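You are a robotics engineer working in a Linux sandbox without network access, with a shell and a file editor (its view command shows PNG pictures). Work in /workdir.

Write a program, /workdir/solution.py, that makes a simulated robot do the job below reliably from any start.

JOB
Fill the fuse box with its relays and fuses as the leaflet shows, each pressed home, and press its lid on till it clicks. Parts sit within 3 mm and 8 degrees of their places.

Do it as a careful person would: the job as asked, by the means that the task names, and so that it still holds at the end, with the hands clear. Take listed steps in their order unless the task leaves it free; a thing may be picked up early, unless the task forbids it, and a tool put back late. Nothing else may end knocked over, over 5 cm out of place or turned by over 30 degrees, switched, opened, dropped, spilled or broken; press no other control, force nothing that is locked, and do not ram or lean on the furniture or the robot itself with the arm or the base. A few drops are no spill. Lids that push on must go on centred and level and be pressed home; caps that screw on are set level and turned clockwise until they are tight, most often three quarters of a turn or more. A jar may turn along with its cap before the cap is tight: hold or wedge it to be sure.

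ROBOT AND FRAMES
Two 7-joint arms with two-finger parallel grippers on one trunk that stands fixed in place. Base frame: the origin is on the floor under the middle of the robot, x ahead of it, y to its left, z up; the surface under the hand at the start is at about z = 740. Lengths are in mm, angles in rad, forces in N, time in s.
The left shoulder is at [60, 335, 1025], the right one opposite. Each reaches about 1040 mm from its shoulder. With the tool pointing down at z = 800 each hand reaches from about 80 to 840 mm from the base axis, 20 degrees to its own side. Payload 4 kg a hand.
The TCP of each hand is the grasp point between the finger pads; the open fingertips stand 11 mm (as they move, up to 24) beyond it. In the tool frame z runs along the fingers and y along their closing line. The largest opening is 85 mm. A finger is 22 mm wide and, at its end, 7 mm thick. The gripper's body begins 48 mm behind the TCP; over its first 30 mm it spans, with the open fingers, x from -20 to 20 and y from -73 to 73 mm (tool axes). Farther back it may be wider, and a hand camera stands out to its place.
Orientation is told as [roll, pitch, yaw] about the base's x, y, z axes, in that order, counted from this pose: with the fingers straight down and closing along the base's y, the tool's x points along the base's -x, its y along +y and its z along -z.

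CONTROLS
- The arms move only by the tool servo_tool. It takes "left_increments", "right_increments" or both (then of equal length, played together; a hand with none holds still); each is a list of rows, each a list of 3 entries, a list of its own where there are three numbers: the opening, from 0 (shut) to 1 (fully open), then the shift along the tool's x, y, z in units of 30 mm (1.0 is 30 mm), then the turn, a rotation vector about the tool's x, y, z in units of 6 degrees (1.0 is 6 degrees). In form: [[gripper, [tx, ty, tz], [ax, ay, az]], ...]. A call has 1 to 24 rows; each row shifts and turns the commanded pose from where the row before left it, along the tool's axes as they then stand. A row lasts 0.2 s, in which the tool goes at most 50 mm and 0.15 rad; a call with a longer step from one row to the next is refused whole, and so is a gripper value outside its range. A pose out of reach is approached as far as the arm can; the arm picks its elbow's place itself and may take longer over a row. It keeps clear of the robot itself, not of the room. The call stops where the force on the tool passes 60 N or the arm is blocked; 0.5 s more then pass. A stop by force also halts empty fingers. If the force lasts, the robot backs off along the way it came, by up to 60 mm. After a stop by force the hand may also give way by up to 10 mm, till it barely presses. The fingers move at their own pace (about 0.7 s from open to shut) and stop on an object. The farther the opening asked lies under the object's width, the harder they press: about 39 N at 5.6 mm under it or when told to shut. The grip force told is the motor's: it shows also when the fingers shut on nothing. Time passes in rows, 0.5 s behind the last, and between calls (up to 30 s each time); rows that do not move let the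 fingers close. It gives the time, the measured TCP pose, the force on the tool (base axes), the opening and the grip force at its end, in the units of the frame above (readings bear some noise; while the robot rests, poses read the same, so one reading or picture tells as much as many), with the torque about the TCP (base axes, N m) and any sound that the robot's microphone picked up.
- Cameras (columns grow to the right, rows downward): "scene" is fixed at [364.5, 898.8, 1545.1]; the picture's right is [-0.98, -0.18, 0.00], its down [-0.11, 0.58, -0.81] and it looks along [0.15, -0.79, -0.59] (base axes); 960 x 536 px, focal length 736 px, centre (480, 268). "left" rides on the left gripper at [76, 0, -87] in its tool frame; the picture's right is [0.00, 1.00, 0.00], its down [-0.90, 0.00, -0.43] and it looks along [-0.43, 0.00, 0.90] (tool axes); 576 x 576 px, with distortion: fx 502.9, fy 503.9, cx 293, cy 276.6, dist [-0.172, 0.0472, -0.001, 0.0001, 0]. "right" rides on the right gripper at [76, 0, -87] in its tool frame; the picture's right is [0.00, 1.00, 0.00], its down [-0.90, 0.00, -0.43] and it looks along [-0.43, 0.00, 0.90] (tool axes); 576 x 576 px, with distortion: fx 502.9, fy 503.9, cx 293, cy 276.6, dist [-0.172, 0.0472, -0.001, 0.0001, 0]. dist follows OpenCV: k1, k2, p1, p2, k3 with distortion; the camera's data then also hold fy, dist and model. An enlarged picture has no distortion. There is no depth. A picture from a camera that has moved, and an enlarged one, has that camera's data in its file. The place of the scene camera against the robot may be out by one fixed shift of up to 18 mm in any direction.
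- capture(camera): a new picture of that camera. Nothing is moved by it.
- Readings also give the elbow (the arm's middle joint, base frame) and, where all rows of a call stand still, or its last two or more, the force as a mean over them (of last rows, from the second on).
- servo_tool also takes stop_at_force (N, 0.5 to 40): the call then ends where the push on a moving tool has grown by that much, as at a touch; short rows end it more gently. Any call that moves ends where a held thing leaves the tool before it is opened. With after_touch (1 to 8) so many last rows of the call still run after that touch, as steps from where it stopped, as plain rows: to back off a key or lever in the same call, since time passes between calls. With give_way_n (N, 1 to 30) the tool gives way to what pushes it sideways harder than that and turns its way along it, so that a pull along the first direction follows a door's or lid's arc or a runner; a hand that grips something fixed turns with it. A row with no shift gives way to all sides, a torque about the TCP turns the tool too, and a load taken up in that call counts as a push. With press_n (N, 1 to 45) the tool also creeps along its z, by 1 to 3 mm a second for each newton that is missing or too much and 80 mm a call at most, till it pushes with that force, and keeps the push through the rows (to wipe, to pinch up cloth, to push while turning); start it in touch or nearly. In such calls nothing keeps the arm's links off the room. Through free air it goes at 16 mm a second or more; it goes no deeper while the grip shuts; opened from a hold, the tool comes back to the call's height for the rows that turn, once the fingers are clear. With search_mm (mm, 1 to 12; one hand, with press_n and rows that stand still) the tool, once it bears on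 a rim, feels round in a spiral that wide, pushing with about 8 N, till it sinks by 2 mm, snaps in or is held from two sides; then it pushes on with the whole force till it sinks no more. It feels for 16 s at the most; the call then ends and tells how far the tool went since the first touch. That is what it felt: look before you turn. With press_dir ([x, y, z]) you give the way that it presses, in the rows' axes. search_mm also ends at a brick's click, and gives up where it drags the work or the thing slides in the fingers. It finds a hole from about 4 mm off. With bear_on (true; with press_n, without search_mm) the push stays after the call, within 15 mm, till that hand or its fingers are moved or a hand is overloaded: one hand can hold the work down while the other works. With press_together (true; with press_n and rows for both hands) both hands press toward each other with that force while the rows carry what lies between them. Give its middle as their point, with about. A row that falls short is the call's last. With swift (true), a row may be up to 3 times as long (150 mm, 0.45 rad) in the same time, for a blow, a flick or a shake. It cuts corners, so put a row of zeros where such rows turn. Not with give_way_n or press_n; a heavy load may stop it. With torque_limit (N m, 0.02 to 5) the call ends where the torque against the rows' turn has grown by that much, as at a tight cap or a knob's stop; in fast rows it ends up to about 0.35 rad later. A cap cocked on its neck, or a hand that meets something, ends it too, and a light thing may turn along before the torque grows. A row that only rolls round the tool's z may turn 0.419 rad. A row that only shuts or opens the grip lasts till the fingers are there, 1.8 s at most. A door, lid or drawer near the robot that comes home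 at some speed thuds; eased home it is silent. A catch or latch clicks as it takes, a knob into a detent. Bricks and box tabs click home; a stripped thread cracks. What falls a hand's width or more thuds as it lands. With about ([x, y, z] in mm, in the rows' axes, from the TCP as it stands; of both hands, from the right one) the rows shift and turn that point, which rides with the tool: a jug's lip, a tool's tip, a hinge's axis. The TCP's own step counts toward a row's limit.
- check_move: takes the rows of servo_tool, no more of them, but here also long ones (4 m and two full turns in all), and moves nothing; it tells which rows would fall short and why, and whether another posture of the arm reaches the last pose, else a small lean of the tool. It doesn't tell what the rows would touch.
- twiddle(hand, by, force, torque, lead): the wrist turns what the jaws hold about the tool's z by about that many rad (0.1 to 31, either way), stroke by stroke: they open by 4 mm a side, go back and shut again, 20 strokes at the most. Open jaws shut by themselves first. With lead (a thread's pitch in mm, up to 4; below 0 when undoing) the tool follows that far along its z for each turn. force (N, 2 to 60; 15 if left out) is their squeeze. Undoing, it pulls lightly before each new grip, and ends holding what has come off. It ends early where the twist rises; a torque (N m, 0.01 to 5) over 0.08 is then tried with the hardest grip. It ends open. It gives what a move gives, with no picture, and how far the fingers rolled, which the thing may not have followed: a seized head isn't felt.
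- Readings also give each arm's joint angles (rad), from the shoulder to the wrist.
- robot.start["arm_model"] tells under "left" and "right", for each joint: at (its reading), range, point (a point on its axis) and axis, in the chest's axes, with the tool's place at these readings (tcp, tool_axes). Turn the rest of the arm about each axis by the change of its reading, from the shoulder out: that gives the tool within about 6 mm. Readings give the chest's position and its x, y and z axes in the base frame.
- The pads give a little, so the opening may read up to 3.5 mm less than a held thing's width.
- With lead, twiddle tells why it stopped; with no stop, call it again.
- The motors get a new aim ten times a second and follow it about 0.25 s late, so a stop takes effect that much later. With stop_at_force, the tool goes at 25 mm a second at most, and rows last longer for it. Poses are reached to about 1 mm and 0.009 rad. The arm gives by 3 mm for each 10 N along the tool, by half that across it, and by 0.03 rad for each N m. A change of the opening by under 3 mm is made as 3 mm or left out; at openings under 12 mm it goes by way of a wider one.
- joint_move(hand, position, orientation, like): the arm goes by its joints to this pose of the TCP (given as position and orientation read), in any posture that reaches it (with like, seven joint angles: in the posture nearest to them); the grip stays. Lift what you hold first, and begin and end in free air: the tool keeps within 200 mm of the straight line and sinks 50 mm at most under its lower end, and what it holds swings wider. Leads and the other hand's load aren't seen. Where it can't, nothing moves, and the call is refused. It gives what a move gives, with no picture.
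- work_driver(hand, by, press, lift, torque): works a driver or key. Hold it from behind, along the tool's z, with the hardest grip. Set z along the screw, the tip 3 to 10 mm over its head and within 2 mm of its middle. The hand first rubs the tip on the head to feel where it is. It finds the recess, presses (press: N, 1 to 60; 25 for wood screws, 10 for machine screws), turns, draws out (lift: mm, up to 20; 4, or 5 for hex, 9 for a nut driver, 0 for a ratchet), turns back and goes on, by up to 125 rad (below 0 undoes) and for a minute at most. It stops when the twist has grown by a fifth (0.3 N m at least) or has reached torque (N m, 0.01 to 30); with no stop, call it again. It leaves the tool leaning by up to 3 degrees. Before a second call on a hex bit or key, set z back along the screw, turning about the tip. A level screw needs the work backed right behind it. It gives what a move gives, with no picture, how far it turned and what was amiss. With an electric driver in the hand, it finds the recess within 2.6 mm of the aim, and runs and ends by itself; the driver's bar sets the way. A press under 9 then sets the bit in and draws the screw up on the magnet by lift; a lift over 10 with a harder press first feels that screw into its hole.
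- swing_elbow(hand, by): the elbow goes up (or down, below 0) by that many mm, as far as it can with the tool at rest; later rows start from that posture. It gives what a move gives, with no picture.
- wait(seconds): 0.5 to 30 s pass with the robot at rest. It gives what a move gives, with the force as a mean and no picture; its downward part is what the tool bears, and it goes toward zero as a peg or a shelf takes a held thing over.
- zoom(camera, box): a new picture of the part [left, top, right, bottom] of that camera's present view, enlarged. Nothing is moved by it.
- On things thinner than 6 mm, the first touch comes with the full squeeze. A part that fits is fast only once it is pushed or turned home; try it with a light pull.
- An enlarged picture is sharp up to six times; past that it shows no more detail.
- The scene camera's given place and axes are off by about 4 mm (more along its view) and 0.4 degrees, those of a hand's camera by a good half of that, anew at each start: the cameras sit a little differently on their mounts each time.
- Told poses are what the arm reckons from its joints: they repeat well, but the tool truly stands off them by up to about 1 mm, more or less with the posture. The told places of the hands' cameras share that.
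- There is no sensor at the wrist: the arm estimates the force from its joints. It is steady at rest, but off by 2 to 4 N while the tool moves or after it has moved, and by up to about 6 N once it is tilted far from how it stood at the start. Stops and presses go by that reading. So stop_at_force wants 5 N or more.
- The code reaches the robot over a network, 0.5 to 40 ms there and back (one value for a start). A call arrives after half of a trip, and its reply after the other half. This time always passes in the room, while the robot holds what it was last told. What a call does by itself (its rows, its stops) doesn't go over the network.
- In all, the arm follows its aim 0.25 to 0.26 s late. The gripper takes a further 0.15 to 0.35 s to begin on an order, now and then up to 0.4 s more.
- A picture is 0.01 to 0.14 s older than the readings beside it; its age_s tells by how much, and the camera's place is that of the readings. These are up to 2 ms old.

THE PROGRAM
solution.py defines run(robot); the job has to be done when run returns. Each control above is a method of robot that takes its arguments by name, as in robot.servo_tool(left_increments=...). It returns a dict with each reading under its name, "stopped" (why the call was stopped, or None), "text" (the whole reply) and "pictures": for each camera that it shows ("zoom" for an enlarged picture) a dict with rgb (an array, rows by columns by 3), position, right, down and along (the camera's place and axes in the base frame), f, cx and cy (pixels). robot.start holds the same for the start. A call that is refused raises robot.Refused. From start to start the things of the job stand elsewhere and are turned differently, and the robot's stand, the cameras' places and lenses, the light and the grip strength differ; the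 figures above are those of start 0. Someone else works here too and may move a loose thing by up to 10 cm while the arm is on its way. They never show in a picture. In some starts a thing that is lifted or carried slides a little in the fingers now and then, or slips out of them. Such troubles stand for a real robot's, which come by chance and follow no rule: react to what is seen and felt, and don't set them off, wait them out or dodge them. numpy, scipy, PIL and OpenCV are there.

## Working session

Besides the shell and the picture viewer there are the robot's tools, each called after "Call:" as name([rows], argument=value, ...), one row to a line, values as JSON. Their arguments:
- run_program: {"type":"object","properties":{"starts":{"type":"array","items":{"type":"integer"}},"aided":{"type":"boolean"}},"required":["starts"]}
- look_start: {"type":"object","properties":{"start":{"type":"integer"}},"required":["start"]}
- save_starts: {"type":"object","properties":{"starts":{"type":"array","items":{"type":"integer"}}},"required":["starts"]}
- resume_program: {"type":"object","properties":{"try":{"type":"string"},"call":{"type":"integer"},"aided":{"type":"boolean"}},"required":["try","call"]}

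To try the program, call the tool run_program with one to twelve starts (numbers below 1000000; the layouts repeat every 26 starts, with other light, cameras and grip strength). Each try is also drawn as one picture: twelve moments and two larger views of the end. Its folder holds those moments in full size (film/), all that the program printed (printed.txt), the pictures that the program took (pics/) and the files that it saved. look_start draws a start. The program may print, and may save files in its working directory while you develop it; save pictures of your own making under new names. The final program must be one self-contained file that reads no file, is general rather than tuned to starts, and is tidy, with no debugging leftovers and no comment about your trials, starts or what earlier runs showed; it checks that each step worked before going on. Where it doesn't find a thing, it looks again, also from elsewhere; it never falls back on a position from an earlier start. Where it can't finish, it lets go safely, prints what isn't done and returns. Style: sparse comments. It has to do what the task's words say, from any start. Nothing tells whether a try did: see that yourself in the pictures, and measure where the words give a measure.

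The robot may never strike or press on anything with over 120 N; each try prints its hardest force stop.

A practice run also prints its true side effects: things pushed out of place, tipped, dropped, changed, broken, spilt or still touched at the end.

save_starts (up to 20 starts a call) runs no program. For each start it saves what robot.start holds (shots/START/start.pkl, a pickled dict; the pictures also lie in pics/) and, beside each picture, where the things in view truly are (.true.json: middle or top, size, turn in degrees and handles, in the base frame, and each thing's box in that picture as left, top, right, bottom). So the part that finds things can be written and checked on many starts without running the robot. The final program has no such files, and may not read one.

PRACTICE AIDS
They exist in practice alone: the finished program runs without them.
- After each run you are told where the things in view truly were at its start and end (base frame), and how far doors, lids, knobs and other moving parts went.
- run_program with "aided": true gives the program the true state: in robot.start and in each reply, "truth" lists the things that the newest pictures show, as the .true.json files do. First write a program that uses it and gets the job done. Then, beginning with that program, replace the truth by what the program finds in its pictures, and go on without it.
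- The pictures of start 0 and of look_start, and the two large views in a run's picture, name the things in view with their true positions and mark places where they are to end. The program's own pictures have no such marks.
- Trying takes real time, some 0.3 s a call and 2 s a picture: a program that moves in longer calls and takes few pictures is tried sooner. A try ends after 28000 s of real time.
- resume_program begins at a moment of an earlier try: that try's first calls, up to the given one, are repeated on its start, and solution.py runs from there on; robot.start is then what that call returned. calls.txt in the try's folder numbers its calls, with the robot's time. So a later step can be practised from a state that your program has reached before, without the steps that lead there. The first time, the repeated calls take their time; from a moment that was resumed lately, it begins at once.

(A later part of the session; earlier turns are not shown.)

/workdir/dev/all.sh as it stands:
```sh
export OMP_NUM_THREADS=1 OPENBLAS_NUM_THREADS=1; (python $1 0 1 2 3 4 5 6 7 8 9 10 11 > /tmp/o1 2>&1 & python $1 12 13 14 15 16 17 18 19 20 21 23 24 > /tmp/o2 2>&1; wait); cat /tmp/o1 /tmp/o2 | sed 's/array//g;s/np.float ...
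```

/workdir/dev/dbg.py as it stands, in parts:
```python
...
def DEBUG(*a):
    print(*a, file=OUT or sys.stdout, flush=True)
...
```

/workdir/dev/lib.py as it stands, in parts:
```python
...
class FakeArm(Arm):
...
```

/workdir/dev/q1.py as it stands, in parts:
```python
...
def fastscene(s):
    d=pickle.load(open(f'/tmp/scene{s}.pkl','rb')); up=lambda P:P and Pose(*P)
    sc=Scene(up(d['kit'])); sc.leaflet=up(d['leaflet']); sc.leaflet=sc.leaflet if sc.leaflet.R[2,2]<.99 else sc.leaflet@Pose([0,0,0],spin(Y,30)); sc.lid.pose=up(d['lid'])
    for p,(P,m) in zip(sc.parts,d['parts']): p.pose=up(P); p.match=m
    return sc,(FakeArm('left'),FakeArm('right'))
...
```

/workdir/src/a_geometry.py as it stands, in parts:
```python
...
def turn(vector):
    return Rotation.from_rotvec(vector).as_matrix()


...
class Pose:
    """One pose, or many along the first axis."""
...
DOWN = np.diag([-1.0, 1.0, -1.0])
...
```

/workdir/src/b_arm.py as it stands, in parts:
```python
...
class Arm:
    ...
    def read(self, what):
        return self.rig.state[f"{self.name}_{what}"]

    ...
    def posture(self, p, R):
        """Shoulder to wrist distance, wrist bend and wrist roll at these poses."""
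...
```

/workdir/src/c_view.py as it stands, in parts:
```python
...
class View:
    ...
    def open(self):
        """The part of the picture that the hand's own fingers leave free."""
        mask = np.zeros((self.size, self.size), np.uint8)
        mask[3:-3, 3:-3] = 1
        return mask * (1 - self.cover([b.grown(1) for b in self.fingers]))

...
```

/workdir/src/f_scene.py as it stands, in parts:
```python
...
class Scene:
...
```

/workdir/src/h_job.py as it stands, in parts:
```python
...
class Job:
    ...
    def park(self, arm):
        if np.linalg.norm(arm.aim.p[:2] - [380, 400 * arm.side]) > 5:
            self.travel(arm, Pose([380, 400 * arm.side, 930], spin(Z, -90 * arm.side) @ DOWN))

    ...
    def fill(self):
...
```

```bash
cd /workdir; cat > dev/stub.py <<'E'
__name__='x'; exec(open('/workdir/dev/q1.py').read())
import traceback
class Stub:
    Refused=KeyError
    def __init__(s):
        s.P={'left':Pose([523,147,1015],DOWN),'right':Pose([471,-270,1007],DOWN)}; s.W={'left':85,'right':85}; s.t=0; s.want=0; s.A={n:FakeArm(n) for n in s.P}; s.q={'left':2.49,'right':2.32}; s.start=s.state(); s.pics=0
    def state(s,**k):
        d={'time':round(s.t,1),'stopped':None,**k}
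        for n,P in s.P.items(): d.update({n+'_position':P.p,n+'_orientation':Rotation.from_matrix(P.R@DOWN).as_euler('xyz'),n+'_width':s.W[n],n+'_ft_force':[0,0,0],n+'_joint angles':[0]*6+[s.q[n]]})
        return d
    def servo_tool(s,**k):
        for n in s.P:
            for g,t,r in k.get(n+'_increments',[]):
                assert np.linalg.norm(t)*30<50 and np.linalg.norm(r)*np.radians(6)<.15
                P=s.P[n]=s.P[n]@Pose(np.array(t)*30,turn(np.array(r)*np.radians(6))); s.t+=.2
                sp,b,ro=s.A[n].posture(P.p,P.R); q=s.A[n].side*ro; s.q[n]=q+2*np.pi*np.round((s.q[n]-q)/2/np.pi)
                if sp>730 or abs(s.q[n])>3.2 or b>120: print('   !! limit',n,P.p,round(sp),round(b),round(s.q[n],2)); s.q[n]=q
                s.W[n]=g*85 if g else (s.W[n] if s.W[n]==s.want.get(n) else s.want[n])
        s.t+=.5
        return s.state(heard='snap' if k.get('stop_at_force',0)>30 else None)
Arm.look=lambda self,*a: setattr(self.rig.robot,'pics',self.rig.robot.pics+1)
Scene.read=lambda *a,**k: []
Scene.refine=lambda self,r,part,guess,*a,**k:(guess,1,1)
SHOW=lambda *a:0
Job.measure_box=lambda *a:0
_g=Job.grasp
def grasp(self,arm,part,final,way,hold,*a): self.rig.robot.want[arm.name]=hold.width-1; return _g(self,arm,part,final,way,hold,*a)
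Job.grasp=grasp
_D=DEBUG
if len(sys.argv)>2: DEBUG=lambda *a: _D(*a) if any(w in str(a[0]) for w in('TROUBLE','STUCK','travel')) else 0
for s in map(int,sys.argv[1:]):
    rb=Stub(); rb.want={}; job=Job(rb); job.scene=fastscene(s)[0]; t=time.time()
    try: job.park(job.rig.left); job.fill()
    except Exception: traceback.print_exc()
    print(s,'robot time',round(rb.t),'pics',rb.pics,'cpu',round(time.time()-t),[str(p) for p in job.scene.parts if not p.seated],flush=True)
E
OMP_NUM_THREADS=1 python dev/stub.py 0 2>&1 | cut -c1-150 | head -70
```

```text
black cube relay [ 735.88 -130.29  753.99] t 8.2
  pick right 1.8  w 28.0 bite 9.3 spare 5.5 tilt 15.0
   grasp short 0.0 F [0, 0, 0] [0, 0, 0] width 27.0 of 28.0
  costs [   6.  1022.1    1.6]
  hand over to left 1.6 w 28.0 bite 8.4 giver bite 9.3
   grasp short 0.0 F [0, 0, 0] [0, 0, 0] width 27.0 of 28.0
  costs [6.  0.5 2.6]
   touch 0.0 of 11.0 [0, 0, 0] [0. 0.]
   push -20.0 [0, 0, 0] True None
dark green cube relay [734.39 126.2  753.59] t 58.0
  pick left 1.6  w 28.0 bite 9.3 spare 5.5 tilt 15.0
   grasp short 0.0 F [0, 0, 0] [0, 0, 0] width 27.0 of 28.0
  costs [   6.  2022.1    1.2]
  hand over to right 1.2 w 28.0 bite 9.6 giver bite 9.3
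   grasp short 0.0 F [0, 0, 0] [0, 0, 0] width 27.0 of 28.0
  costs [6.  0.1 2.2]
   touch -0.0 of 11.0 [0, 0, 0] [-0.  0.]
   push -20.0 [0, 0, 0] True None
black cube relay [711.04 -46.7  761.86] t 107.4
  pick left 1.9  w 28.0 bite 8.3 spare 5.5 tilt 30.0
   grasp short 0.0 F [0, 0, 0] [0, 0, 0] width 27.0 of 28.0
  costs [   6.  2020.9    1.4]
  hand over to right 1.4 w 28.0 bite 9.6 giver bite 8.3
   grasp short 0.0 F [0, 0, 0] [0, 0, 0] width 27.0 of 28.0
  costs [6.  0.1 2.2]
   touch 0.0 of 11.0 [0, 0, 0] [-0.  0.]
   push -20.0 [0, 0, 0] True None
grey cube relay [662.74  78.02 777.3 ] t 160.3
  pick right 0.7  w 28.0 bite 16.7 spare 5.5 tilt 14.0
   grasp short 0.0 F [0, 0, 0] [0, 0, 0] width 27.0 of 28.0
  costs [6.  0.5 2.5]
   touch 0.0 of 11.0 [0, 0, 0] [-0. -0.]
   push -20.0 [0, 0, 0] True None
blue slim relay [ 736.56 -232.13  747.82] t 187.4
  pick right 2.1  w 23.0 bite 5.0 spare 5.5 tilt 1.0
   grasp short 0.0 F [0, 0, 0] [0, 0, 0] width 22.0 of 23.0
  costs [   6.  1024.4    1.5]
  hand over to left 1.5 w 15.0 bite 10.4 giver bite 5.0
   grasp short 0.0 F [0, 0, 0] [0, 0, 0] width 14.0 of 15.0
  costs [6.  0.4 2.9]
   touch 0.0 of 11.0 [0, 0, 0] [-0.  0.]
   push -20.0 [0, 0, 0] True None
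brown slim relay [705.7   20.19 755.22] t 254.6
  pick left 1.6  w 23.0 bite 6.2 spare 5.5 tilt 16.0
   grasp short 0.0 F [0, 0, 0] [0, 0, 0] width 22.0 of 23.0
  costs [   6.  2025.     1.2]
  hand over to right 1.2 w 15.0 bite 9.6 giver bite 6.2
   grasp short 0.0 F [0, 0, 0] [0, 0, 0] width 14.0 of 15.0
  costs [6.  0.1 2.7]
   touch 0.0 of 11.0 [0, 0, 0] [-0. -0.]
   push -20.0 [0, 0, 0] True None
orange large fuse [603.37  58.34 771.62] t 308.7
  pick right 0.1  w 9.0 bite 12.4 spare 5.5 tilt 1.0
   grasp short 0.0 F [0, 0, 0] [0, 0, 0] width 8.0 of 9.0
  costs [6.  0.1 2.3]
   touch -0.0 of 17.299999999999997 [0, 0, 0] [-0. -0.]
   push -20.0 [0, 0, 0] True None
red large fuse [499.16 148.75 752.35] t 346.1
  pick left 1.5  w 29.0 bite 6.8 spare 5.5 tilt 1.0
   grasp short 0.0 F [0, 0, 0] [0, 0, 0] width 28.0 of 29.0
  costs [   6.  2020.3    1.3]
  hand over to right 1.3 w 9.0 bite 8.3 giver bite 6.8
   grasp short 0.0 F [0, 0, 0] [0, 0, 0] width 8.0 of 9.0
  costs [6.  0.2 2.3]
   touch -0.0 of 17.299999999999997 [0, 0, 0] [-0. -0.]
   push -20.0 [0, 0, 0] True None
green large fuse [605.49 179.67 749.18] t 416.1
  pick left 4.1  w 29.0 bite 3.8 spare 2.0 tilt 13.0
   grasp short 0.0 F [0, 0, 0] [0, 0, 0] width 28.0 of 29.0
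  costs [   6.  2012.     1.3]
```

```bash
cd /workdir; (bash dev/all.sh dev/stub.py > /tmp/stub.out 2>&1 &)
```

```text
(no output)
```

Call:
run_program(starts=[0,1,4,9])

```text
start 0: the program ran to its end; ended at 2071 s after 1064 calls; force stops 0; side effects: fb small1 is still touched; picture: runs/019_start0/film.png
truly, at the start (base frame, mm): black cube relay middle [742.0, -131.0, 754.0], turned 63.0 degrees; green cube relay middle [737.0, 131.0, 754.0], turned -18.0 degrees; black cube relay middle [717.0, -45.0, 762.0], turned 9.0 degrees; grey cube relay middle [663.0, 78.0, 772.0], turned -90.0 degrees; blue slim relay middle [738.0, -226.0, 748.0], turned 87.0 degrees; brown slim relay middle [711.0, 21.0, 756.0], turned 9.0 degrees; large orange fuse middle [604.0, 58.0, 765.0], turned -90.0 degrees; large red fuse middle [496.0, 154.0, 752.0], turned 34.0 degrees; large green fuse middle [600.0, 177.0, 749.0], turned 114.0 degrees; small red fuse middle [590.0, -59.0, 751.0], turned -79.0 degrees; small blue fuse middle [506.0, 93.0, 751.0], turned -137.0 degrees; small yellow fuse middle [519.0, -58.0, 751.0], turned -31.0 degrees; small white fuse middle [541.0, 187.0, 743.0], turned 141.0 degrees; small red fuse middle [482.0, -138.0, 743.0], turned -96.0 degrees; small purple fuse middle [450.0, -9.0, 743.0], turned 81.0 degrees; small blue fuse middle [486.0, -112.0, 746.0], turned 140.0 degrees
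truly, at the end (base frame, mm): black cube relay middle [643.0, -123.0, 791.0], turned -90.0 degrees; green cube relay middle [643.0, -168.0, 791.0], turned -90.0 degrees; black cube relay middle [643.0, -211.0, 791.0], turned -90.0 degrees; grey cube relay middle [643.0, -256.0, 791.0], turned -90.0 degrees; brown slim relay middle [600.0, -265.0, 791.0], turned -90.0 degrees; large orange fuse middle [600.0, -149.0, 784.0], turned -90.0 degrees; large red fuse middle [600.0, -189.0, 784.0], turned -90.0 degrees; large green fuse middle [600.0, -230.0, 784.0], turned -90.0 degrees; small red fuse middle [359.0, -19.0, 954.0], turned 159.0 degrees; small blue fuse middle [506.0, 93.0, 751.0], turned -137.0 degrees; small yellow fuse middle [519.0, -58.0, 751.0], turned -31.0 degrees; small white fuse middle [561.0, -189.0, 784.0], turned -90.0 degrees; small red fuse middle [482.0, -138.0, 743.0], turned -96.0 degrees; small purple fuse middle [450.0, -9.0, 743.0], turned 81.0 degrees; small blue fuse middle [486.0, -112.0, 746.0], turned 139.0 degrees; fuse box lid middle [618.0, -437.0, 775.0], turned -95.0 degrees
CRASH

start 1: the program ran to its end; ended at 3443 s after 1670 calls; force stops 0; side effects: none; picture: runs/019_start1/film.png
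truly, at the start (base frame, mm): black cube relay middle [796.0, 13.0, 754.0], turned 1.0 degrees; green cube relay middle [784.0, 221.0, 756.0], turned 11.0 degrees; black cube relay middle [796.0, 98.0, 754.0], turned -167.0 degrees; grey cube relay middle [780.0, 269.0, 758.0], turned 13.0 degrees; blue slim relay middle [758.0, -48.0, 756.0], turned 24.0 degrees; brown slim relay middle [655.0, 116.0, 772.0], turned -90.0 degrees; large orange fuse middle [538.0, 211.0, 750.0], turned 140.0 degrees; large red fuse middle [679.0, 291.0, 744.0], turned 48.0 degrees; large green fuse middle [654.0, 196.0, 765.0], turned -90.0 degrees; small red fuse middle [556.0, 163.0, 751.0], turned 26.0 degrees; small blue fuse middle [496.0, 185.0, 743.0], turned -130.0 degrees; small yellow fuse middle [525.0, -10.0, 743.0], turned -166.0 degrees; small white fuse middle [513.0, 123.0, 743.0], turned 34.0 degrees; small red fuse middle [646.0, 40.0, 751.0], turned 79.0 degrees; small purple fuse middle [633.0, 280.0, 743.0], turned 163.0 degrees; small blue fuse middle [528.0, 146.0, 743.0], turned -161.0 degrees
truly, at the end (base frame, mm): black cube relay middle [693.0, -111.0, 791.0], turned -89.0 degrees; green cube relay middle [418.0, 50.0, 754.0], turned -153.0 degrees; black cube relay middle [693.0, -23.0, 791.0], turned -90.0 degrees; grey cube relay middle [692.0, -155.0, 791.0], turned -90.0 degrees; blue slim relay middle [650.0, -13.0, 791.0], turned -90.0 degrees; brown slim relay middle [650.0, -165.0, 791.0], turned -90.0 degrees; large orange fuse middle [650.0, -49.0, 784.0], turned -90.0 degrees; large red fuse middle [649.0, -90.0, 784.0], turned -90.0 degrees; large green fuse middle [649.0, -130.0, 784.0], turned -90.0 degrees; small red fuse middle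 [611.0, -114.0, 784.0], turned -90.0 degrees; small blue fuse middle [611.0, -39.0, 784.0], turned 90.0 degrees; small yellow fuse middle [461.0, -37.0, 743.0], turned 67.0 degrees; small white fuse middle [611.0, -89.0, 784.0], turned -90.0 degrees; small red fuse middle [610.0, -14.0, 784.0], turned 90.0 degrees; small purple fuse middle [340.0, 3.0, 743.0], turned -84.0 degrees; small blue fuse middle [611.0, -164.0, 784.0], turned -90.0 degrees
Not done: dark green cube relay, yellow small fuse, purple small fuse

start 4: the program ran to its end; ended at 8708 s after 2506 calls; force stops 0; side effects: none; picture: runs/019_start4/film.png
truly, at the start (base frame, mm): black cube relay middle [737.0, -45.0, 754.0], turned 143.0 degrees; green cube relay middle [708.0, 46.0, 762.0], turned -9.0 degrees; black cube relay middle [744.0, -128.0, 758.0], turned 95.0 degrees; grey cube relay middle [667.0, 188.0, 756.0], turned 101.0 degrees; blue slim relay middle [704.0, -22.0, 756.0], turned 29.0 degrees; brown slim relay middle [645.0, -63.0, 756.0], turned -173.0 degrees; large orange fuse middle [502.0, 145.0, 752.0], turned -154.0 degrees; large red fuse middle [500.0, -13.0, 752.0], turned 15.0 degrees; large green fuse middle [446.0, -122.0, 744.0], turned 128.0 degrees; small red fuse middle [603.0, 57.0, 757.0], turned -3.0 degrees; small blue fuse middle [454.0, 127.0, 743.0], turned -80.0 degrees; small yellow fuse middle [511.0, -56.0, 751.0], turned -142.0 degrees; small white fuse middle [497.0, 88.0, 751.0], turned 35.0 degrees; small red fuse middle [451.0, 31.0, 743.0], turned -9.0 degrees; small purple fuse middle [486.0, 19.0, 749.0], turned 174.0 degrees; small blue fuse middle [517.0, 183.0, 743.0], turned 48.0 degrees
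truly, at the end (base frame, mm): black cube relay middle [642.0, -124.0, 791.0], turned -90.0 degrees; green cube relay middle [642.0, -168.0, 791.0], turned -90.0 degrees; black cube relay middle [747.0, -146.0, 758.0], turned 101.0 degrees; grey cube relay middle [642.0, -256.0, 791.0], turned -90.0 degrees; blue slim relay middle [599.0, -114.0, 791.0], turned -90.0 degrees; brown slim relay middle [645.0, -63.0, 756.0], turned -172.0 degrees; large orange fuse middle [599.0, -150.0, 784.0], turned -90.0 degrees; large red fuse middle [599.0, -190.0, 784.0], turned -90.0 degrees; large green fuse middle [599.0, -230.0, 784.0], turned -90.0 degrees; small red fuse middle [358.0, 43.0, 743.0], turned 116.0 degrees; small blue fuse middle [454.0, 127.0, 743.0], turned -80.0 degrees; small yellow fuse middle [359.0, 143.0, 743.0], turned 128.0 degrees; small white fuse middle [561.0, -190.0, 784.0], turned -90.0 degrees; small red fuse middle [560.0, -215.0, 786.0], turned -90.0 degrees; small purple fuse middle [486.0, 19.0, 749.0], turned 174.0 degrees; small blue fuse middle [380.0, -38.0, 743.0], turned 114.0 degrees
Not done: black cube relay, brown slim relay, red small fuse, blue small fuse, yellow small fuse, purple small fuse, blue small fuse

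start 9: the program did not end by itself; ended at 70 s after 44 calls; force stops 0; side effects: none; picture: runs/019_start9/film.png
truly, at the start (base frame, mm): black cube relay middle [740.0, 98.0, 754.0], turned 16.0 degrees; green cube relay middle [730.0, 214.0, 756.0], turned 16.0 degrees; black cube relay middle [737.0, -63.0, 754.0], turned 97.0 degrees; grey cube relay middle [660.0, 279.0, 756.0], turned 87.0 degrees; blue slim relay middle [741.0, -19.0, 748.0], turned 92.0 degrees; brown slim relay middle [700.0, 123.0, 756.0], turned -86.0 degrees; large orange fuse middle [525.0, 274.0, 750.0], turned -101.0 degrees; large red fuse middle [581.0, 281.0, 748.0], turned -45.0 degrees; large green fuse middle [394.0, 70.0, 744.0], turned 36.0 degrees; small red fuse middle [449.0, 45.0, 743.0], turned -145.0 degrees; small blue fuse middle [626.0, 282.0, 743.0], turned 61.0 degrees; small yellow fuse middle [467.0, 235.0, 743.0], turned -64.0 degrees; small white fuse middle [453.0, 267.0, 743.0], turned -39.0 degrees; small red fuse middle [504.0, 180.0, 751.0], turned -144.0 degrees; small purple fuse middle [510.0, 138.0, 751.0], turned 25.0 degrees; small blue fuse middle [466.0, 76.0, 743.0], turned -143.0 degrees
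truly, at the end (base frame, mm): black cube relay middle [740.0, 98.0, 754.0], turned 16.0 degrees; green cube relay middle [730.0, 214.0, 756.0], turned 16.0 degrees; black cube relay middle [737.0, -63.0, 754.0], turned 97.0 degrees; grey cube relay middle [660.0, 279.0, 756.0], turned 87.0 degrees; blue slim relay middle [741.0, -19.0, 748.0], turned 92.0 degrees; brown slim relay middle [700.0, 123.0, 756.0], turned -86.0 degrees; large orange fuse middle [525.0, 274.0, 750.0], turned -101.0 degrees; large red fuse middle [581.0, 281.0, 748.0], turned -45.0 degrees; large green fuse middle [394.0, 70.0, 744.0], turned 36.0 degrees; small red fuse middle [449.0, 45.0, 743.0], turned -145.0 degrees; small blue fuse middle [626.0, 282.0, 743.0], turned 61.0 degrees; small yellow fuse middle [467.0, 235.0, 743.0], turned -64.0 degrees; small white fuse middle [453.0, 267.0, 743.0], turned -39.0 degrees; small red fuse middle [504.0, 180.0, 751.0], turned -144.0 degrees; small purple fuse middle [510.0, 138.0, 751.0], turned 25.0 degrees; small blue fuse middle [466.0, 76.0, 743.0], turned -143.0 degrees
```

```bash
cd /workdir; cat runs/019_start9/printed.txt | tail; cat runs/019_start9/debug.txt; tail -3 runs/019_start9/calls.txt; cut -c1-190 runs/019_start0/debug.txt | head -190
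```

```text
box 0.7115121483802795 [599. -93. 784.]
calibration [598.77 -89.76 784.47] [ 0.   -0.    0.48] [('l', array([ 0.16, -2.29, -3.49,  0.75, -0.74, -0.39])), ('r', array([ 1.76, -0.46,  2.87, -1.4 ,  2.33, -4.88]))] [0.09 0.42 0.27 0.34 0.24 0.33 0.37 0.12 0.13 0.22 0.28 0.26 0.24 0.32 0.26 0.2  0.27 0.24 0.23]
42 67.3 s servo_tool
43 69.6 s servo_tool
44 69.6 s zoom
box 0.7168269753456116 [ 600. -189.  784.]
calibration [ 598.67 -189.84  784.03] [ 0.02 -0.01  0.14] [('l', array([ 2.06,  0.26, -0.81, -1.16,  1.51,  0.52])), ('r', array([-0.69,  0.62,  0.1 ,  3.82, -0.02, -1.44]))] [0.08 0.4  0.13
cube relay [('black', [711.0, -47.0, 762.0], 0.68), ('black', [736.0, -130.0, 754.0], 0.78), ('black', None, 0.0), ('dark green', [734.0, 126.0, 754.0], 0.77), ('dark green', [612.0, 153.0, 
slim relay [('blue', [737.0, -232.0, 748.0], 0.64), ('blue', [485.0, -112.0, 754.0], -0.2), ('brown', [705.0, 20.0, 756.0], 0.59), ('brown', [604.0, 57.0, 772.0], -0.17)]
large fuse [('orange', [604.0, 58.0, 775.0], 0.66), ('orange', None, 0.0), ('red', [499.0, 149.0, 753.0], 0.79), ('red', [484.0, -134.0, 744.0], -0.17), ('green', [606.0, 179.0, 749.0], 0.71
small fuse [('red', [482.0, -134.0, 743.0], 0.65), ('red', [589.0, -56.0, 751.0], 0.65), ('red', [538.0, -112.0, 789.0], -0.02), ('blue', [484.0, -110.0, 745.0], 0.63), ('blue', [508.0, 95.0
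black cube relay [ 735.79 -129.93  754.06] t 68.7
   #0 study shift [ 0.58 -0.02 -0.08] turn [ 0.21  0.08 -0.08] flip 0 match 0.85 lead 0.025
  pick right 1.8  w 28.0 bite 9.3 spare 5.5 tilt 15.0
   grasp short 1.0 F [0.9, -0.5, 0.9] [1.0, -0.3, -0.7] width 27.9 of 28.0
  costs [   6.  1023.3    1.6]
   #1 held shift [ 0.42 -0.14 -0.19] turn [ 0.84  1.94 -0.22] flip 0 match 0.80 lead 0.069
  hand over to left 2.2 w 28.0 bite 8.3 giver bite 8.3
   grasp short 1.3 F [-1.3, 1.4, 2.8] [-2.1, 3.2, 3.1] width 27.9 of 28.0
  costs [6.  1.1 2.6]
   box [-0.1  -0.17 -0.16] [ 0.04  0.03 -0.42] 0.35
   #2 own shift [ 0.44 -0.39  1.19] turn [-0.03  0.21 -1.67] flip 0 match 0.61 lead 0.100
   touch 12.6 of 11.0 [-0.5, 0.1, 2.5] [ 0.17 -1.87]
   search 6.0 [-0.5, -1.4, 2.9] [-0.03  2.53] stopped in row 2 (left hand): it sank and bears again, or is held from two sides; the commanded pose is now the measured one
   push 0.5 [-8.9, 5.6, 26.9] True None
dark green cube relay [734.24 126.31 753.89] t 174.1
   #3 study shift [ 0.19 -0.54  0.17] turn [-0.2  -0.02 -1.44] flip 0 match 0.85 lead 0.021
  pick left 1.8  w 28.0 bite 9.3 spare 5.5 tilt 15.0
   grasp short 0.8 F [0.2, -0.3, 2.5] [-0.5, -0.2, 2.8] width 27.9 of 28.0
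  costs [   6.  2021.3    1.2]
   #4 held shift [-0.4  -0.01 -0.24] turn [ 0.16 -0.64  0.31] flip 0 match 0.84 lead 0.059
  hand over to right 1.2 w 28.0 bite 9.6 giver bite 10.4
   grasp short 1.5 F [0.9, -0.7, 2.8] [-2.3, -0.4, 2.0] width 27.9 of 28.0
  costs [6.  0.1 2.3]
   box [ 0.19  0.2  -0.03] [ 0.15  0.31 -0.38] 0.52
   #5 own shift [-0.12  0.02  0.91] turn [-0.45  0.59 -0.31] flip 0 match 0.83 lead 0.100
   touch 12.0 of 11.0 [-0.1, -0.4, 2.4] [ 1.33 -0.63]
   search 5.3 [-0.9, 0.2, 0.8] [-1.07 -1.33] stopped in row 2 (right hand): it sank and bears again, or is held from two sides; the commanded pose is now the measured one
   push 0.5 [-0.2, -0.6, 1.9] True stopped in row 13 (right hand): the force on the tool changed by as much as was asked; the commanded pose now lies on the row's line, as far along as the t
black cube relay [711.08 -46.56 762.08] t 235.8
   #6 study shift [ 0.3  -0.12  0.26] turn [-0.38  1.43 -0.13] flip 0 match 0.77 lead 0.012
  pick left 1.8  w 28.0 bite 8.3 spare 5.5 tilt 29.0
   grasp short 2.4 F [0.3, 0.1, 3.1] [0.5, -0.2, 3.7] width 27.9 of 28.0
  costs [   6.  2019.9    1.5]
   #7 held shift [-0.31 -0.1   0.61] turn [-0.22  1.36  0.5 ] flip 0 match 0.83 lead 0.056
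  hand over to right 1.4 w 28.0 bite 9.6 giver bite 9.3
   grasp short 1.2 F [-0.7, 0.0, 3.1] [-0.2, 0.1, 3.3] width 27.9 of 28.0
  costs [6.  0.2 2.2]
   box [ 0.21 -0.03  0.04] [-0.04  0.6  -1.52] 0.48
   #8 own shift [-0.26 -0.4   0.24] turn [ 1.54 -0.17  0.59] flip 0 match 0.42 lead 0.100
   touch 10.7 of 11.0 [0.4, -0.3, 3.7] [-0.17 -0.7 ]
   search 4.3 [0.5, 0.6, 3.5] [0.33 0.3 ] stopped in row 2 (right hand): it sank and bears again, or is held from two sides; the commanded pose is now the measured one
   push -0.3 [0.0, -0.2, 4.4] True stopped in row 13 (right hand): the force on the tool changed by as much as was asked; the commanded pose now lies on the row's line, as far along as the t
grey cube relay [662.86  78.16 777.55] t 299.7
   #9 study shift [ 0.05 -0.11  0.36] turn [-0.31  0.33  0.63] flip 0 match 0.73 lead 0.036
  pick right 0.7  w 28.0 bite 16.7 spare 5.5 tilt 15.0
   grasp short 1.0 F [0.5, -0.6, 2.9] [0.3, -0.8, 1.9] width 27.9 of 28.0
  costs [6.  0.5 2.6]
   box [0.56 0.65 0.12] [0.02 0.73 0.47] 0.46
   #10 own shift [-0.27 -0.14 -0.02] turn [ 0.12  0.16 -0.16] flip 0 match 0.29 lead 0.100
   touch 11.5 of 11.0 [0.8, 0.5, 2.4] [0.21 0.34]
   search 5.0 [-0.3, 0.1, 1.1] [-1.09 -1.36] stopped in row 2 (right hand): it sank and bears again, or is held from two sides; the commanded pose is now the measured one
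   push 0.1 [0.1, 0.4, 4.0] True stopped in row 13 (right hand): the force on the tool changed by as much as was asked; the commanded pose now lies on the row's line, as far along as the too
blue slim relay [ 736.91 -231.7   747.61] t 339.0
   #11 study shift [ 0.19 -0.22  0.26] turn [-0.67  0.83  0.62] flip 0 match 0.81 lead 0.039
  pick right 2.7  w 23.0 bite 5.0 spare 3.5 tilt 1.0
   grasp short 1.0 F [1.0, 0.4, 1.8] [0.9, 0.3, 1.8] width 22.9 of 23.0
  costs [   6.  1022.1    1.5]
   #12 held shift [-0.87  0.   -0.05] turn [ 0.58 -0.05  0.32] flip 0 match 0.76 lead 0.053
  hand over to left 1.7 w 15.0 bite 6.6 giver bite 5.6
   grasp failed short 3.1 F [0.1, 2.2, 3.1] None
  TROUBLE Trouble('the fingers did not close on the blue slim relay') 384.8
  costs [   6.  1021.2    1.7]
   #13 held shift [-0.34  0.49  0.06] turn [ 0.72  0.24 -0.28] flip 0 match 0.78 lead 0.069
  hand over to left 1.7 w 15.0 bite 6.6 giver bite 5.4
   grasp failed short 3.0 F [-2.2, 3.3, 2.4] None
  TROUBLE Trouble('the fingers did not close on the blue slim relay') 413.5
  costs [   6.  1020.8    1.7]
   #14 held shift [ 0.5  -0.08  0.43] turn [ 1.07  1.08 -0.2 ] flip 0 match 0.74 lead 0.074
  hand over to left 1.7 w 15.0 bite 6.6 giver bite 5.0
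   grasp failed short 2.9 F [0.2, 3.9, 3.2] None
  TROUBLE Trouble('the fingers did not close on the blue slim relay') 443.1
  costs [   6.  1021.2    1.7]
   #15 held shift [-0.27  0.27 -0.21] turn [ 0.21 -1.55 -0.22] flip 0 match 0.78 lead 0.072
  hand over to left 1.7 w 15.0 bite 6.6 giver bite 5.0
   grasp failed short 3.8 F [-1.9, 1.7, 3.2] None
  TROUBLE Trouble('the fingers did not close on the blue slim relay') 471.6
  costs [   6.  1021.2    1.7]
   #16 held shift [0.08 0.27 0.25] turn [1.44 1.08 0.02] flip 0 match 0.81 lead 0.079
  hand over to left 1.7 w 15.0 bite 6.6 giver bite 5.0
   grasp failed short 3.4 F [-0.4, 2.0, 1.7] None
  TROUBLE Trouble('the fingers did not close on the blue slim relay') 500.1
  costs [   6.  1021.1    1.7]
   #17 held shift [ 0.41 -0.47 -0.17] turn [ 1.02 -0.12  0.15] flip 0 match 0.77 lead 0.075
  hand over to left 1.7 w 15.0 bite 6.6 giver bite 5.0
   grasp failed short 3.7 F [-2.3, 2.3, 2.0] None
  TROUBLE Trouble('the fingers did not close on the blue slim relay') 528.8
  costs [   6.  1021.5    1.7]
   #18 held shift [-0.39  0.13 -0.17] turn [ 0.35 -1.1  -0.13] flip 0 match 0.80 lead 0.075
  hand over to left 1.7 w 15.0 bite 6.6 giver bite 5.3
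   grasp failed short 3.4 F [-0.8, 1.6, 1.8] None
  TROUBLE Trouble('the fingers did not close on the blue slim relay') 557.4
  costs [   6.  1021.3    1.7]
   #19 held shift [ 0.26 -0.13  0.09] turn [ 1.03  0.99 -0.31] flip 0 match 0.76 lead 0.079
  hand over to left 1.7 w 15.0 bite 6.6 giver bite 5.0
   grasp failed short 3.8 F [-0.3, 2.6, 2.2] None
  TROUBLE Trouble('the fingers did not close on the blue slim relay') 585.9
  costs [   6.  1021.4    1.7]
   #20 held shift [ 0.14 -0.26 -0.23] turn [ 0.41 -0.41  0.14] flip 0 match 0.77 lead 0.080
  hand over to left 1.6 w 15.0 bite 8.3 giver bite 5.4
   grasp failed short 3.9 F [-0.2, 2.7, 1.6] None
  TROUBLE Trouble('the fingers did not close on the blue slim relay') 614.1
  costs [   6.  1021.5    1.6]
   #21 held shift [-0.39  0.12 -0.06] turn [-0.21 -1.64 -0.1 ] flip 0 match 0.77 lead 0.073
  hand over to left 1.6 w 15.0 bite 8.3 giver bite 6.0
   grasp failed short 3.9 F [-1.2, 3.5, 3.4] None
  TROUBLE Trouble('the fingers did not close on the blue slim relay') 642.8
  costs [   6.  1021.4    1.6]
   #22 held shift [-0.4   0.41  0.5 ] turn [0.83 2.21 0.12] flip 0 match 0.83 lead 0.087
  hand over to left 1.7 w 15.0 bite 6.6 giver bite 5.0
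   grasp failed short 4.1 F [-2.2, 2.4, 3.8] None
  TROUBLE Trouble('the fingers did not close on the blue slim relay') 670.4
  costs [   6.  1020.7    1.7]
   #23 held shift [ 0.43 -0.15 -0.39] turn [ 0.24 -1.51  1.14] flip 0 match 0.76 lead 0.072
  hand over to left 1.7 w 15.0 bite 8.3 giver bite 5.5
   grasp failed short 3.9 F [-1.9, 2.5, 2.0] None
  TROUBLE Trouble('the fingers did not close on the blue slim relay') 699.0
  costs [   6.  1021.4    1.7]
   #24 held shift [ 0.29 -0.23  0.2 ] turn [0.49 0.83 0.4 ] flip 0 match 0.82 lead 0.072
  hand over to left 1.6 w 15.0 bite 8.3 giver bite 5.0
   grasp failed short 4.5 F [-1.2, 3.1, 3.5] None
  TROUBLE Trouble('the fingers did not close on the blue slim relay') 726.5
  costs [   6.  1021.6    1.6]
   #25 held shift [-0.26  0.08 -0.05] turn [ 0.21 -0.61  0.12] flip 0 match 0.77 lead 0.075
  hand over to left 1.7 w 15.0 bite 8.3 giver bite 5.2
   grasp failed short 4.1 F [-1.5, 2.1, 2.8] None
  TROUBLE Trouble('the fingers did not close on the blue slim relay') 755.1
  costs [   6.  1021.4    1.7]
   #26 held shift [ 0.26 -0.23 -0.13] turn [0.75 0.87 0.2 ] flip 0 match 0.81 lead 0.076
  hand over to left 1.7 w 15.0 bite 8.3 giver bite 5.3
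   grasp failed short 4.6 F [-0.8, 1.4, 3.4] None
  TROUBLE Trouble('the fingers did not close on the blue slim relay') 782.7
  costs [   6.  1021.5    1.7]
   #27 held shift [-0.41  0.05  0.01] turn [ 0.62 -0.45  0.14] flip 0 match 0.77 lead 0.077
  hand over to left 1.7 w 15.0 bite 6.6 giver bite 5.3
   grasp failed short 4.8 F [-0.9, 3.6, 3.3] None
  TROUBLE Trouble('the fingers did not close on the blue slim relay') 811.4
  costs [   6.  1021.2    1.7]
   #28 held shift [0.31 0.03 0.1 ] turn [0.31 0.04 0.13] flip 0 match 0.80 lead 0.075
  hand over to left 1.6 w 15.0 bite 8.3 giver bite 5.1
   grasp failed short 5.0 F [-0.7, 2.2, 2.5] None
  TROUBLE Trouble('the fingers did not close on the blue slim relay') 839.9
  costs [   6.  1021.5    1.6]
   #29 held shift [ 0.12  0.03 -0.21] turn [0.48 0.   0.38] flip 0 match 0.77 lead 0.073
  hand over to left 1.6 w 15.0 bite 8.3 giver bite 5.5
   grasp failed short 4.7 F [-2.3, 2.2, 0.8] None
  TROUBLE Trouble('the fingers did not close on the blue slim relay') 868.5
  costs [   6.  1021.5    1.6]
   #30 held shift [ 0.17 -0.08  0.11] turn [ 1.44  2.58 -0.23] flip 0 match 0.78 lead 0.075
  hand over to left 1.7 w 15.0 bite 6.6 giver bite 5.0
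   grasp failed short 5.0 F [-1.5, 4.1, 1.2] None
  TROUBLE Trouble('the fingers did not close on the blue slim relay') 896.9
  costs [   6.  1021.3    1.7]
   #31 held shift [-0.42  0.12 -0.31] turn [ 0.79 -0.42 -0.01] flip 0 match 0.81 lead 0.078
  hand over to left 1.7 w 15.0 bite 6.6 giver bite 5.5
   grasp failed short 5.2 F [-1.6, 3.6, 3.1] None
  TROUBLE Trouble('the fingers did not close on the blue slim relay') 926.4
  costs [   6.  1020.8    1.7]
   #32 held shift [ 0.4   0.09 -0.09] turn [ 1.86  2.05 -0.27] flip 0 match 0.81 lead 0.075
  hand over to left 1.7 w 15.0 bite 6.6 giver bite 5.3
   grasp failed short 5.0 F [-1.9, 3.9, 1.6] None
  TROUBLE Trouble('the fingers did not close on the blue slim relay') 955.2
  costs [   6.  1020.8    1.7]
   #33 held shift [ 0.41 -0.1  -0.67] turn [0.31 0.53 0.02] flip 0 match 0.72 lead 0.096
  hand over to left 1.7 w 15.0 bite 6.6 giver bite 6.2
   grasp failed short 7.3 F [-1.6, 1.4, 3.2] None
  TROUBLE Trouble('the fingers did not close on the blue slim relay') 975.5
  costs [   6.  1021.     1.7]
   #34 held shift [-0.28 -0.24 -0.03] turn [-0.16 -0.82 -0.12] flip 0 match 0.85 lead 0.095
  hand over to left 1.7 w 15.0 bite 6.6 giver bite 6.2
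   grasp failed short 7.1 F [-0.5, 1.9, 3.2] None
  TROUBLE Trouble('the fingers did not close on the blue slim relay') 985.0
  put down [396.65  91.72 772.7 ] 89.0
brown slim relay [705.49  20.26 755.83] t 1003.2
   #35 study shift [ 0.54  0.16 -0.47] turn [0.59 0.4  0.32] flip 0 match 0.78 lead 0.037
  pick left 1.6  w 23.0 bite 6.2 spare 5.5 tilt 15.0
   grasp failed short 14.6 F [-1.8, 0.4, 1.2] stopped in row 5 (left hand): the force on the tool changed by as much as was asked; the commanded pose now lies on the row's line, as far along
  TROUBLE Trouble('the fingers did not close on the brown slim relay') 1019.1
   #36 study shift [-0.28 -0.99 -0.28] turn [-0.13 -0.75  0.47] flip 0 match 0.74 lead 0.065
  pick left 1.6  w 23.0 bite 6.0 spare 5.5 tilt 16.0
   grasp short 1.4 F [-3.3, 1.1, 0.7] [-3.5, 1.3, 1.7] width 22.9 of 23.0
  costs [   6.  2023.7    1.2]
   #37 held shift [-0.46 -0.28 -0.2 ] turn [-0.09  2.11  0.05] flip 0 match 0.90 lead 0.092
  hand over to right 1.5 w 15.0 bite 9.6 giver bite 6.2
   grasp short 1.7 F [0.0, -0.3, 1.2] [0.3, -0.7, 1.3] width 15.5 of 15.0
```

```bash
cd /workdir; cut -c1-200 /tmp/stub.out | grep -v "limit" | head -50; grep -c limit /tmp/stub.out; grep limit /tmp/stub.out | awk 'NR%10==0' | head -20
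```

```text
0 robot time 1026 pics 82 cpu 103 []
1 robot time 1019 pics 88 cpu 222 []
2 robot time 1044 pics 86 cpu 76 []
3 robot time 1000 pics 82 cpu 59 []
4 robot time 1075 pics 86 cpu 67 []
5 robot time 1117 pics 92 cpu 50 []
6 robot time 1132 pics 92 cpu 49 []
7 robot time 1115 pics 94 cpu 80 []
8 robot time 1209 pics 105 cpu 94 ['white small fuse']
9 robot time 1004 pics 84 cpu 36 []
10 robot time 1082 pics 84 cpu 44 []
11 robot time 968 pics 82 cpu 30 []
12 robot time 1085 pics 88 cpu 81 []
13 robot time 982 pics 82 cpu 58 []
14 robot time 1055 pics 86 cpu 192 []
15 robot time 1328 pics 107 cpu 74 ['purple small fuse']
16 robot time 1136 pics 94 cpu 92 []
17 robot time 1078 pics 84 cpu 71 []
18 robot time 1149 pics 96 cpu 70 []
19 robot time 1210 pics 99 cpu 83 ['blue small fuse']
20 robot time 1019 pics 86 cpu 80 []
21 robot time 1107 pics 88 cpu 68 []
23 robot time 1113 pics 90 cpu 47 []
24 robot time 1088 pics 86 cpu 47 []
0
```

```bash
cd /workdir; tail -12 runs/019_start0/debug.txt | cut -c1-200; for s in 1 4; do tail -1 runs/019_start$s/debug.txt; grep -E "TROUBLE|STUCK" runs/019_start$s/debug.txt | sed 's/ [0-9.]*$//' | sort | uniq -c | sort -rn | head; done; grep "travel stopped" runs/019_start*/debug.txt | cut -c1-260 | head -20; dmesg 2>/dev/null | tail -3; free -m; cat /sys/fs/cgroup/memory.events 2>/dev/null; cat /sys/fs/cgroup/memory.peak
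```

```text
    ~~~~~~~~^^
  File "solution.py", line 1765, in fill
    self.put_down()
    ~~~~~~~~~~~~~^^
  File "solution.py", line 1668, in put_down
    self.travel(arm, goal + Z * 25)
    ~~~~~~~~~~~^^^^^^^^^^^^^^^^^^^^
  File "solution.py", line 1396, in travel
    raise Trouble(f"the {arm.name} hand does not get there")
<run_path>.Trouble: the right hand does not get there

END 2070.6 cpu 161.451840251
END 3442.9 cpu 226.585472363
     23   TROUBLE Trouble('the fingers did not close on the yellow small fuse')
     22   TROUBLE Trouble('the fingers did not close on the dark green cube relay')
     21   TROUBLE Trouble('the fingers did not close on the purple small fuse')
     14   TROUBLE Trouble('the fingers did not close on the red large fuse')
      2   TROUBLE Trouble('the fingers did not close on the blue small fuse')
      2   TROUBLE Trouble('the fingers did not close on the black cube relay')
      1   TROUBLE Trouble('the white small fuse did not go in')
      1   TROUBLE Trouble('the fingers did not close on the white small fuse')
      1   TROUBLE Trouble('the fingers did not close on the grey cube relay')
      1   TROUBLE Lost(Part(kind=Kind(name='small fuse', half=array([9.55, 2.55, 6.15]), pin_length=6.5, pins=((4.7, 0, array([1., 0., 0.]), 5.2), (-4.7, 0, array([1., 0., 0.]), 5.2)), sunk=2.9, mark=(), trim='metal'), colour='white', place=(-38.8, 0), pose=Pose(p=array([553.7 , -67.13, 843.56]), R=array([[-0.14,  0.99,  0.05],
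END 8707.5 cpu 413.736025098
     49   TROUBLE Trouble('the left hand does not get there')
     24   TROUBLE Trouble('the right hand does not get there')
     24   TROUBLE Trouble('the fingers did not close on the black cube relay')
     23   TROUBLE Trouble('the fingers did not close on the yellow small fuse')
     23   TROUBLE Trouble('the fingers did not close on the blue small fuse')
     17   TROUBLE Trouble('the fingers did not close on the red small fuse')
      5   TROUBLE Trouble('the fingers did not close on the red large fuse')
      3   TROUBLE Trouble('the fingers did not close on the white small fuse')
      1   TROUBLE Trouble('the red small fuse did not go in')
      1   TROUBLE Trouble('the fingers did not close on the grey cube relay')
runs/019_start0/debug.txt:   travel stopped right None [338.08  -9.14 792.74] [340.2  -8.9 795.9] [399.26  58.     0.08] [1.632, 0.845, 0.298, 2.091, -1.998, -0.682, -3.074]
runs/019_start0/debug.txt:   travel stopped right None [338.08  -9.14 792.74] [337.7  -9.8 809. ] [399.26  58.     0.08] [1.634, 0.838, 0.271, 2.056, -2.066, -0.775, -3.061]
runs/019_start0/debug.txt:   travel stopped right None [338.08  -9.14 792.74] [339.   -9.5 808.2] [399.26  58.     0.08] [1.621, 0.84, 0.258, 2.053, -2.058, -0.782, -3.067]
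runs/019_start0/debug.txt:   travel stopped right None [338.09  -9.09 792.7 ] [338.2  -8.4 809. ] [400.12  58.17   0.08] [1.634, 0.841, 0.272, 2.051, -2.068, -0.778, -3.056]
runs/019_start0/debug.txt:   travel stopped right None [338.09  -9.09 792.7 ] [338.4  -9.3 809.8] [400.12  58.17   0.08] [1.627, 0.838, 0.26, 2.053, -2.061, -0.787, -3.063]
runs/019_start0/debug.txt:   travel stopped right None [338.09  -9.09 792.7 ] [338.6  -8.4 808. ] [400.12  58.17   0.08] [1.634, 0.845, 0.272, 2.049, -2.07, -0.777, -3.058]
runs/019_start0/debug.txt:   travel stopped right None [338.09  -9.09 792.7 ] [338.3  -8.9 808.8] [400.12  58.17   0.08] [1.627, 0.841, 0.26, 2.051, -2.063, -0.785, -3.063]
runs/019_start0/debug.txt:   travel stopped right None [338.09  -9.09 792.7 ] [338.3  -8.2 809.6] [400.12  58.17   0.08] [1.618, 0.838, 0.25, 2.049, -2.058, -0.794, -3.065]
runs/019_start0/debug.txt:   travel stopped right None [338.09  -9.09 792.7 ] [337.8  -9.1 809.1] [400.12  58.17   0.08] [1.632, 0.84, 0.267, 2.053, -2.066, -0.782, -3.06]
runs/019_start0/debug.txt:   travel stopped right None [338.08  -9.09 792.68] [338.5  -9.3 809. ] [400.26  58.21   0.08] [1.623, 0.84, 0.257, 2.051, -2.059, -0.789, -3.065]
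runs/019_start0/debug.txt:   travel stopped right None [338.08  -9.09 792.68] [338.3  -9.9 808.7] [400.26  58.21   0.08] [1.63, 0.84, 0.267, 2.054, -2.063, -0.78, -3.061]
runs/019_start0/debug.txt:   travel stopped right None [338.08  -9.09 792.68] [338.2  -9.  809.1] [400.26  58.21   0.08] [1.623, 0.84, 0.255, 2.051, -2.058, -0.789, -3.067]
runs/019_start0/debug.txt:   travel stopped right None [338.09  -9.09 792.7 ] [338.1  -8.8 809.3] [400.12  58.17   0.08] [1.632, 0.84, 0.267, 2.051, -2.066, -0.782, -3.058]
runs/019_start0/debug.txt:   travel stopped right None [338.09  -9.09 792.7 ] [338.4  -8.3 808.1] [400.12  58.17   0.08] [1.623, 0.843, 0.257, 2.049, -2.059, -0.787, -3.065]
runs/019_start0/debug.txt:   travel stopped right None [338.09  -9.09 792.7 ] [338.1  -8.8 809.1] [400.12  58.17   0.08] [1.63, 0.84, 0.265, 2.051, -2.065, -0.784, -3.06]
runs/019_start0/debug.txt:   travel stopped right None [338.09  -9.07 792.68] [338.2  -7.8 808. ] [400.55  58.23   0.08] [1.621, 0.841, 0.253, 2.047, -2.059, -0.791, -3.065]
runs/019_start0/debug.txt:   travel stopped right None [338.09  -9.07 792.68] [338.1  -9.4 808.2] [400.55  58.23   0.08] [1.635, 0.843, 0.272, 2.053, -2.066, -0.777, -3.061]
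runs/019_start0/debug.txt:   travel stopped right None [338.09  -9.07 792.68] [338.5  -9.2 807.3] [400.55  58.23   0.08] [1.627, 0.845, 0.262, 2.051, -2.059, -0.782, -3.068]
runs/019_start0/debug.txt:   travel stopped right None [338.08  -9.09 792.68] [338.7  -9.7 808.1] [400.26  58.21   0.08] [1.634, 0.843, 0.272, 2.054, -2.063, -0.777, -3.063]
runs/019_start0/debug.txt:   travel stopped right None [338.08  -9.09 792.68] [338.4  -8.9 809. ] [400.26  58.21   0.08] [1.625, 0.84, 0.258, 2.051, -2.061, -0.787, -3.063]
               total        used        free      shared  buff/cache   available
Mem:            3984         305        3750          13         104        3679
Swap:              0           0           0cat: /sys/fs/cgroup/memory.peak: No such file or directory
```

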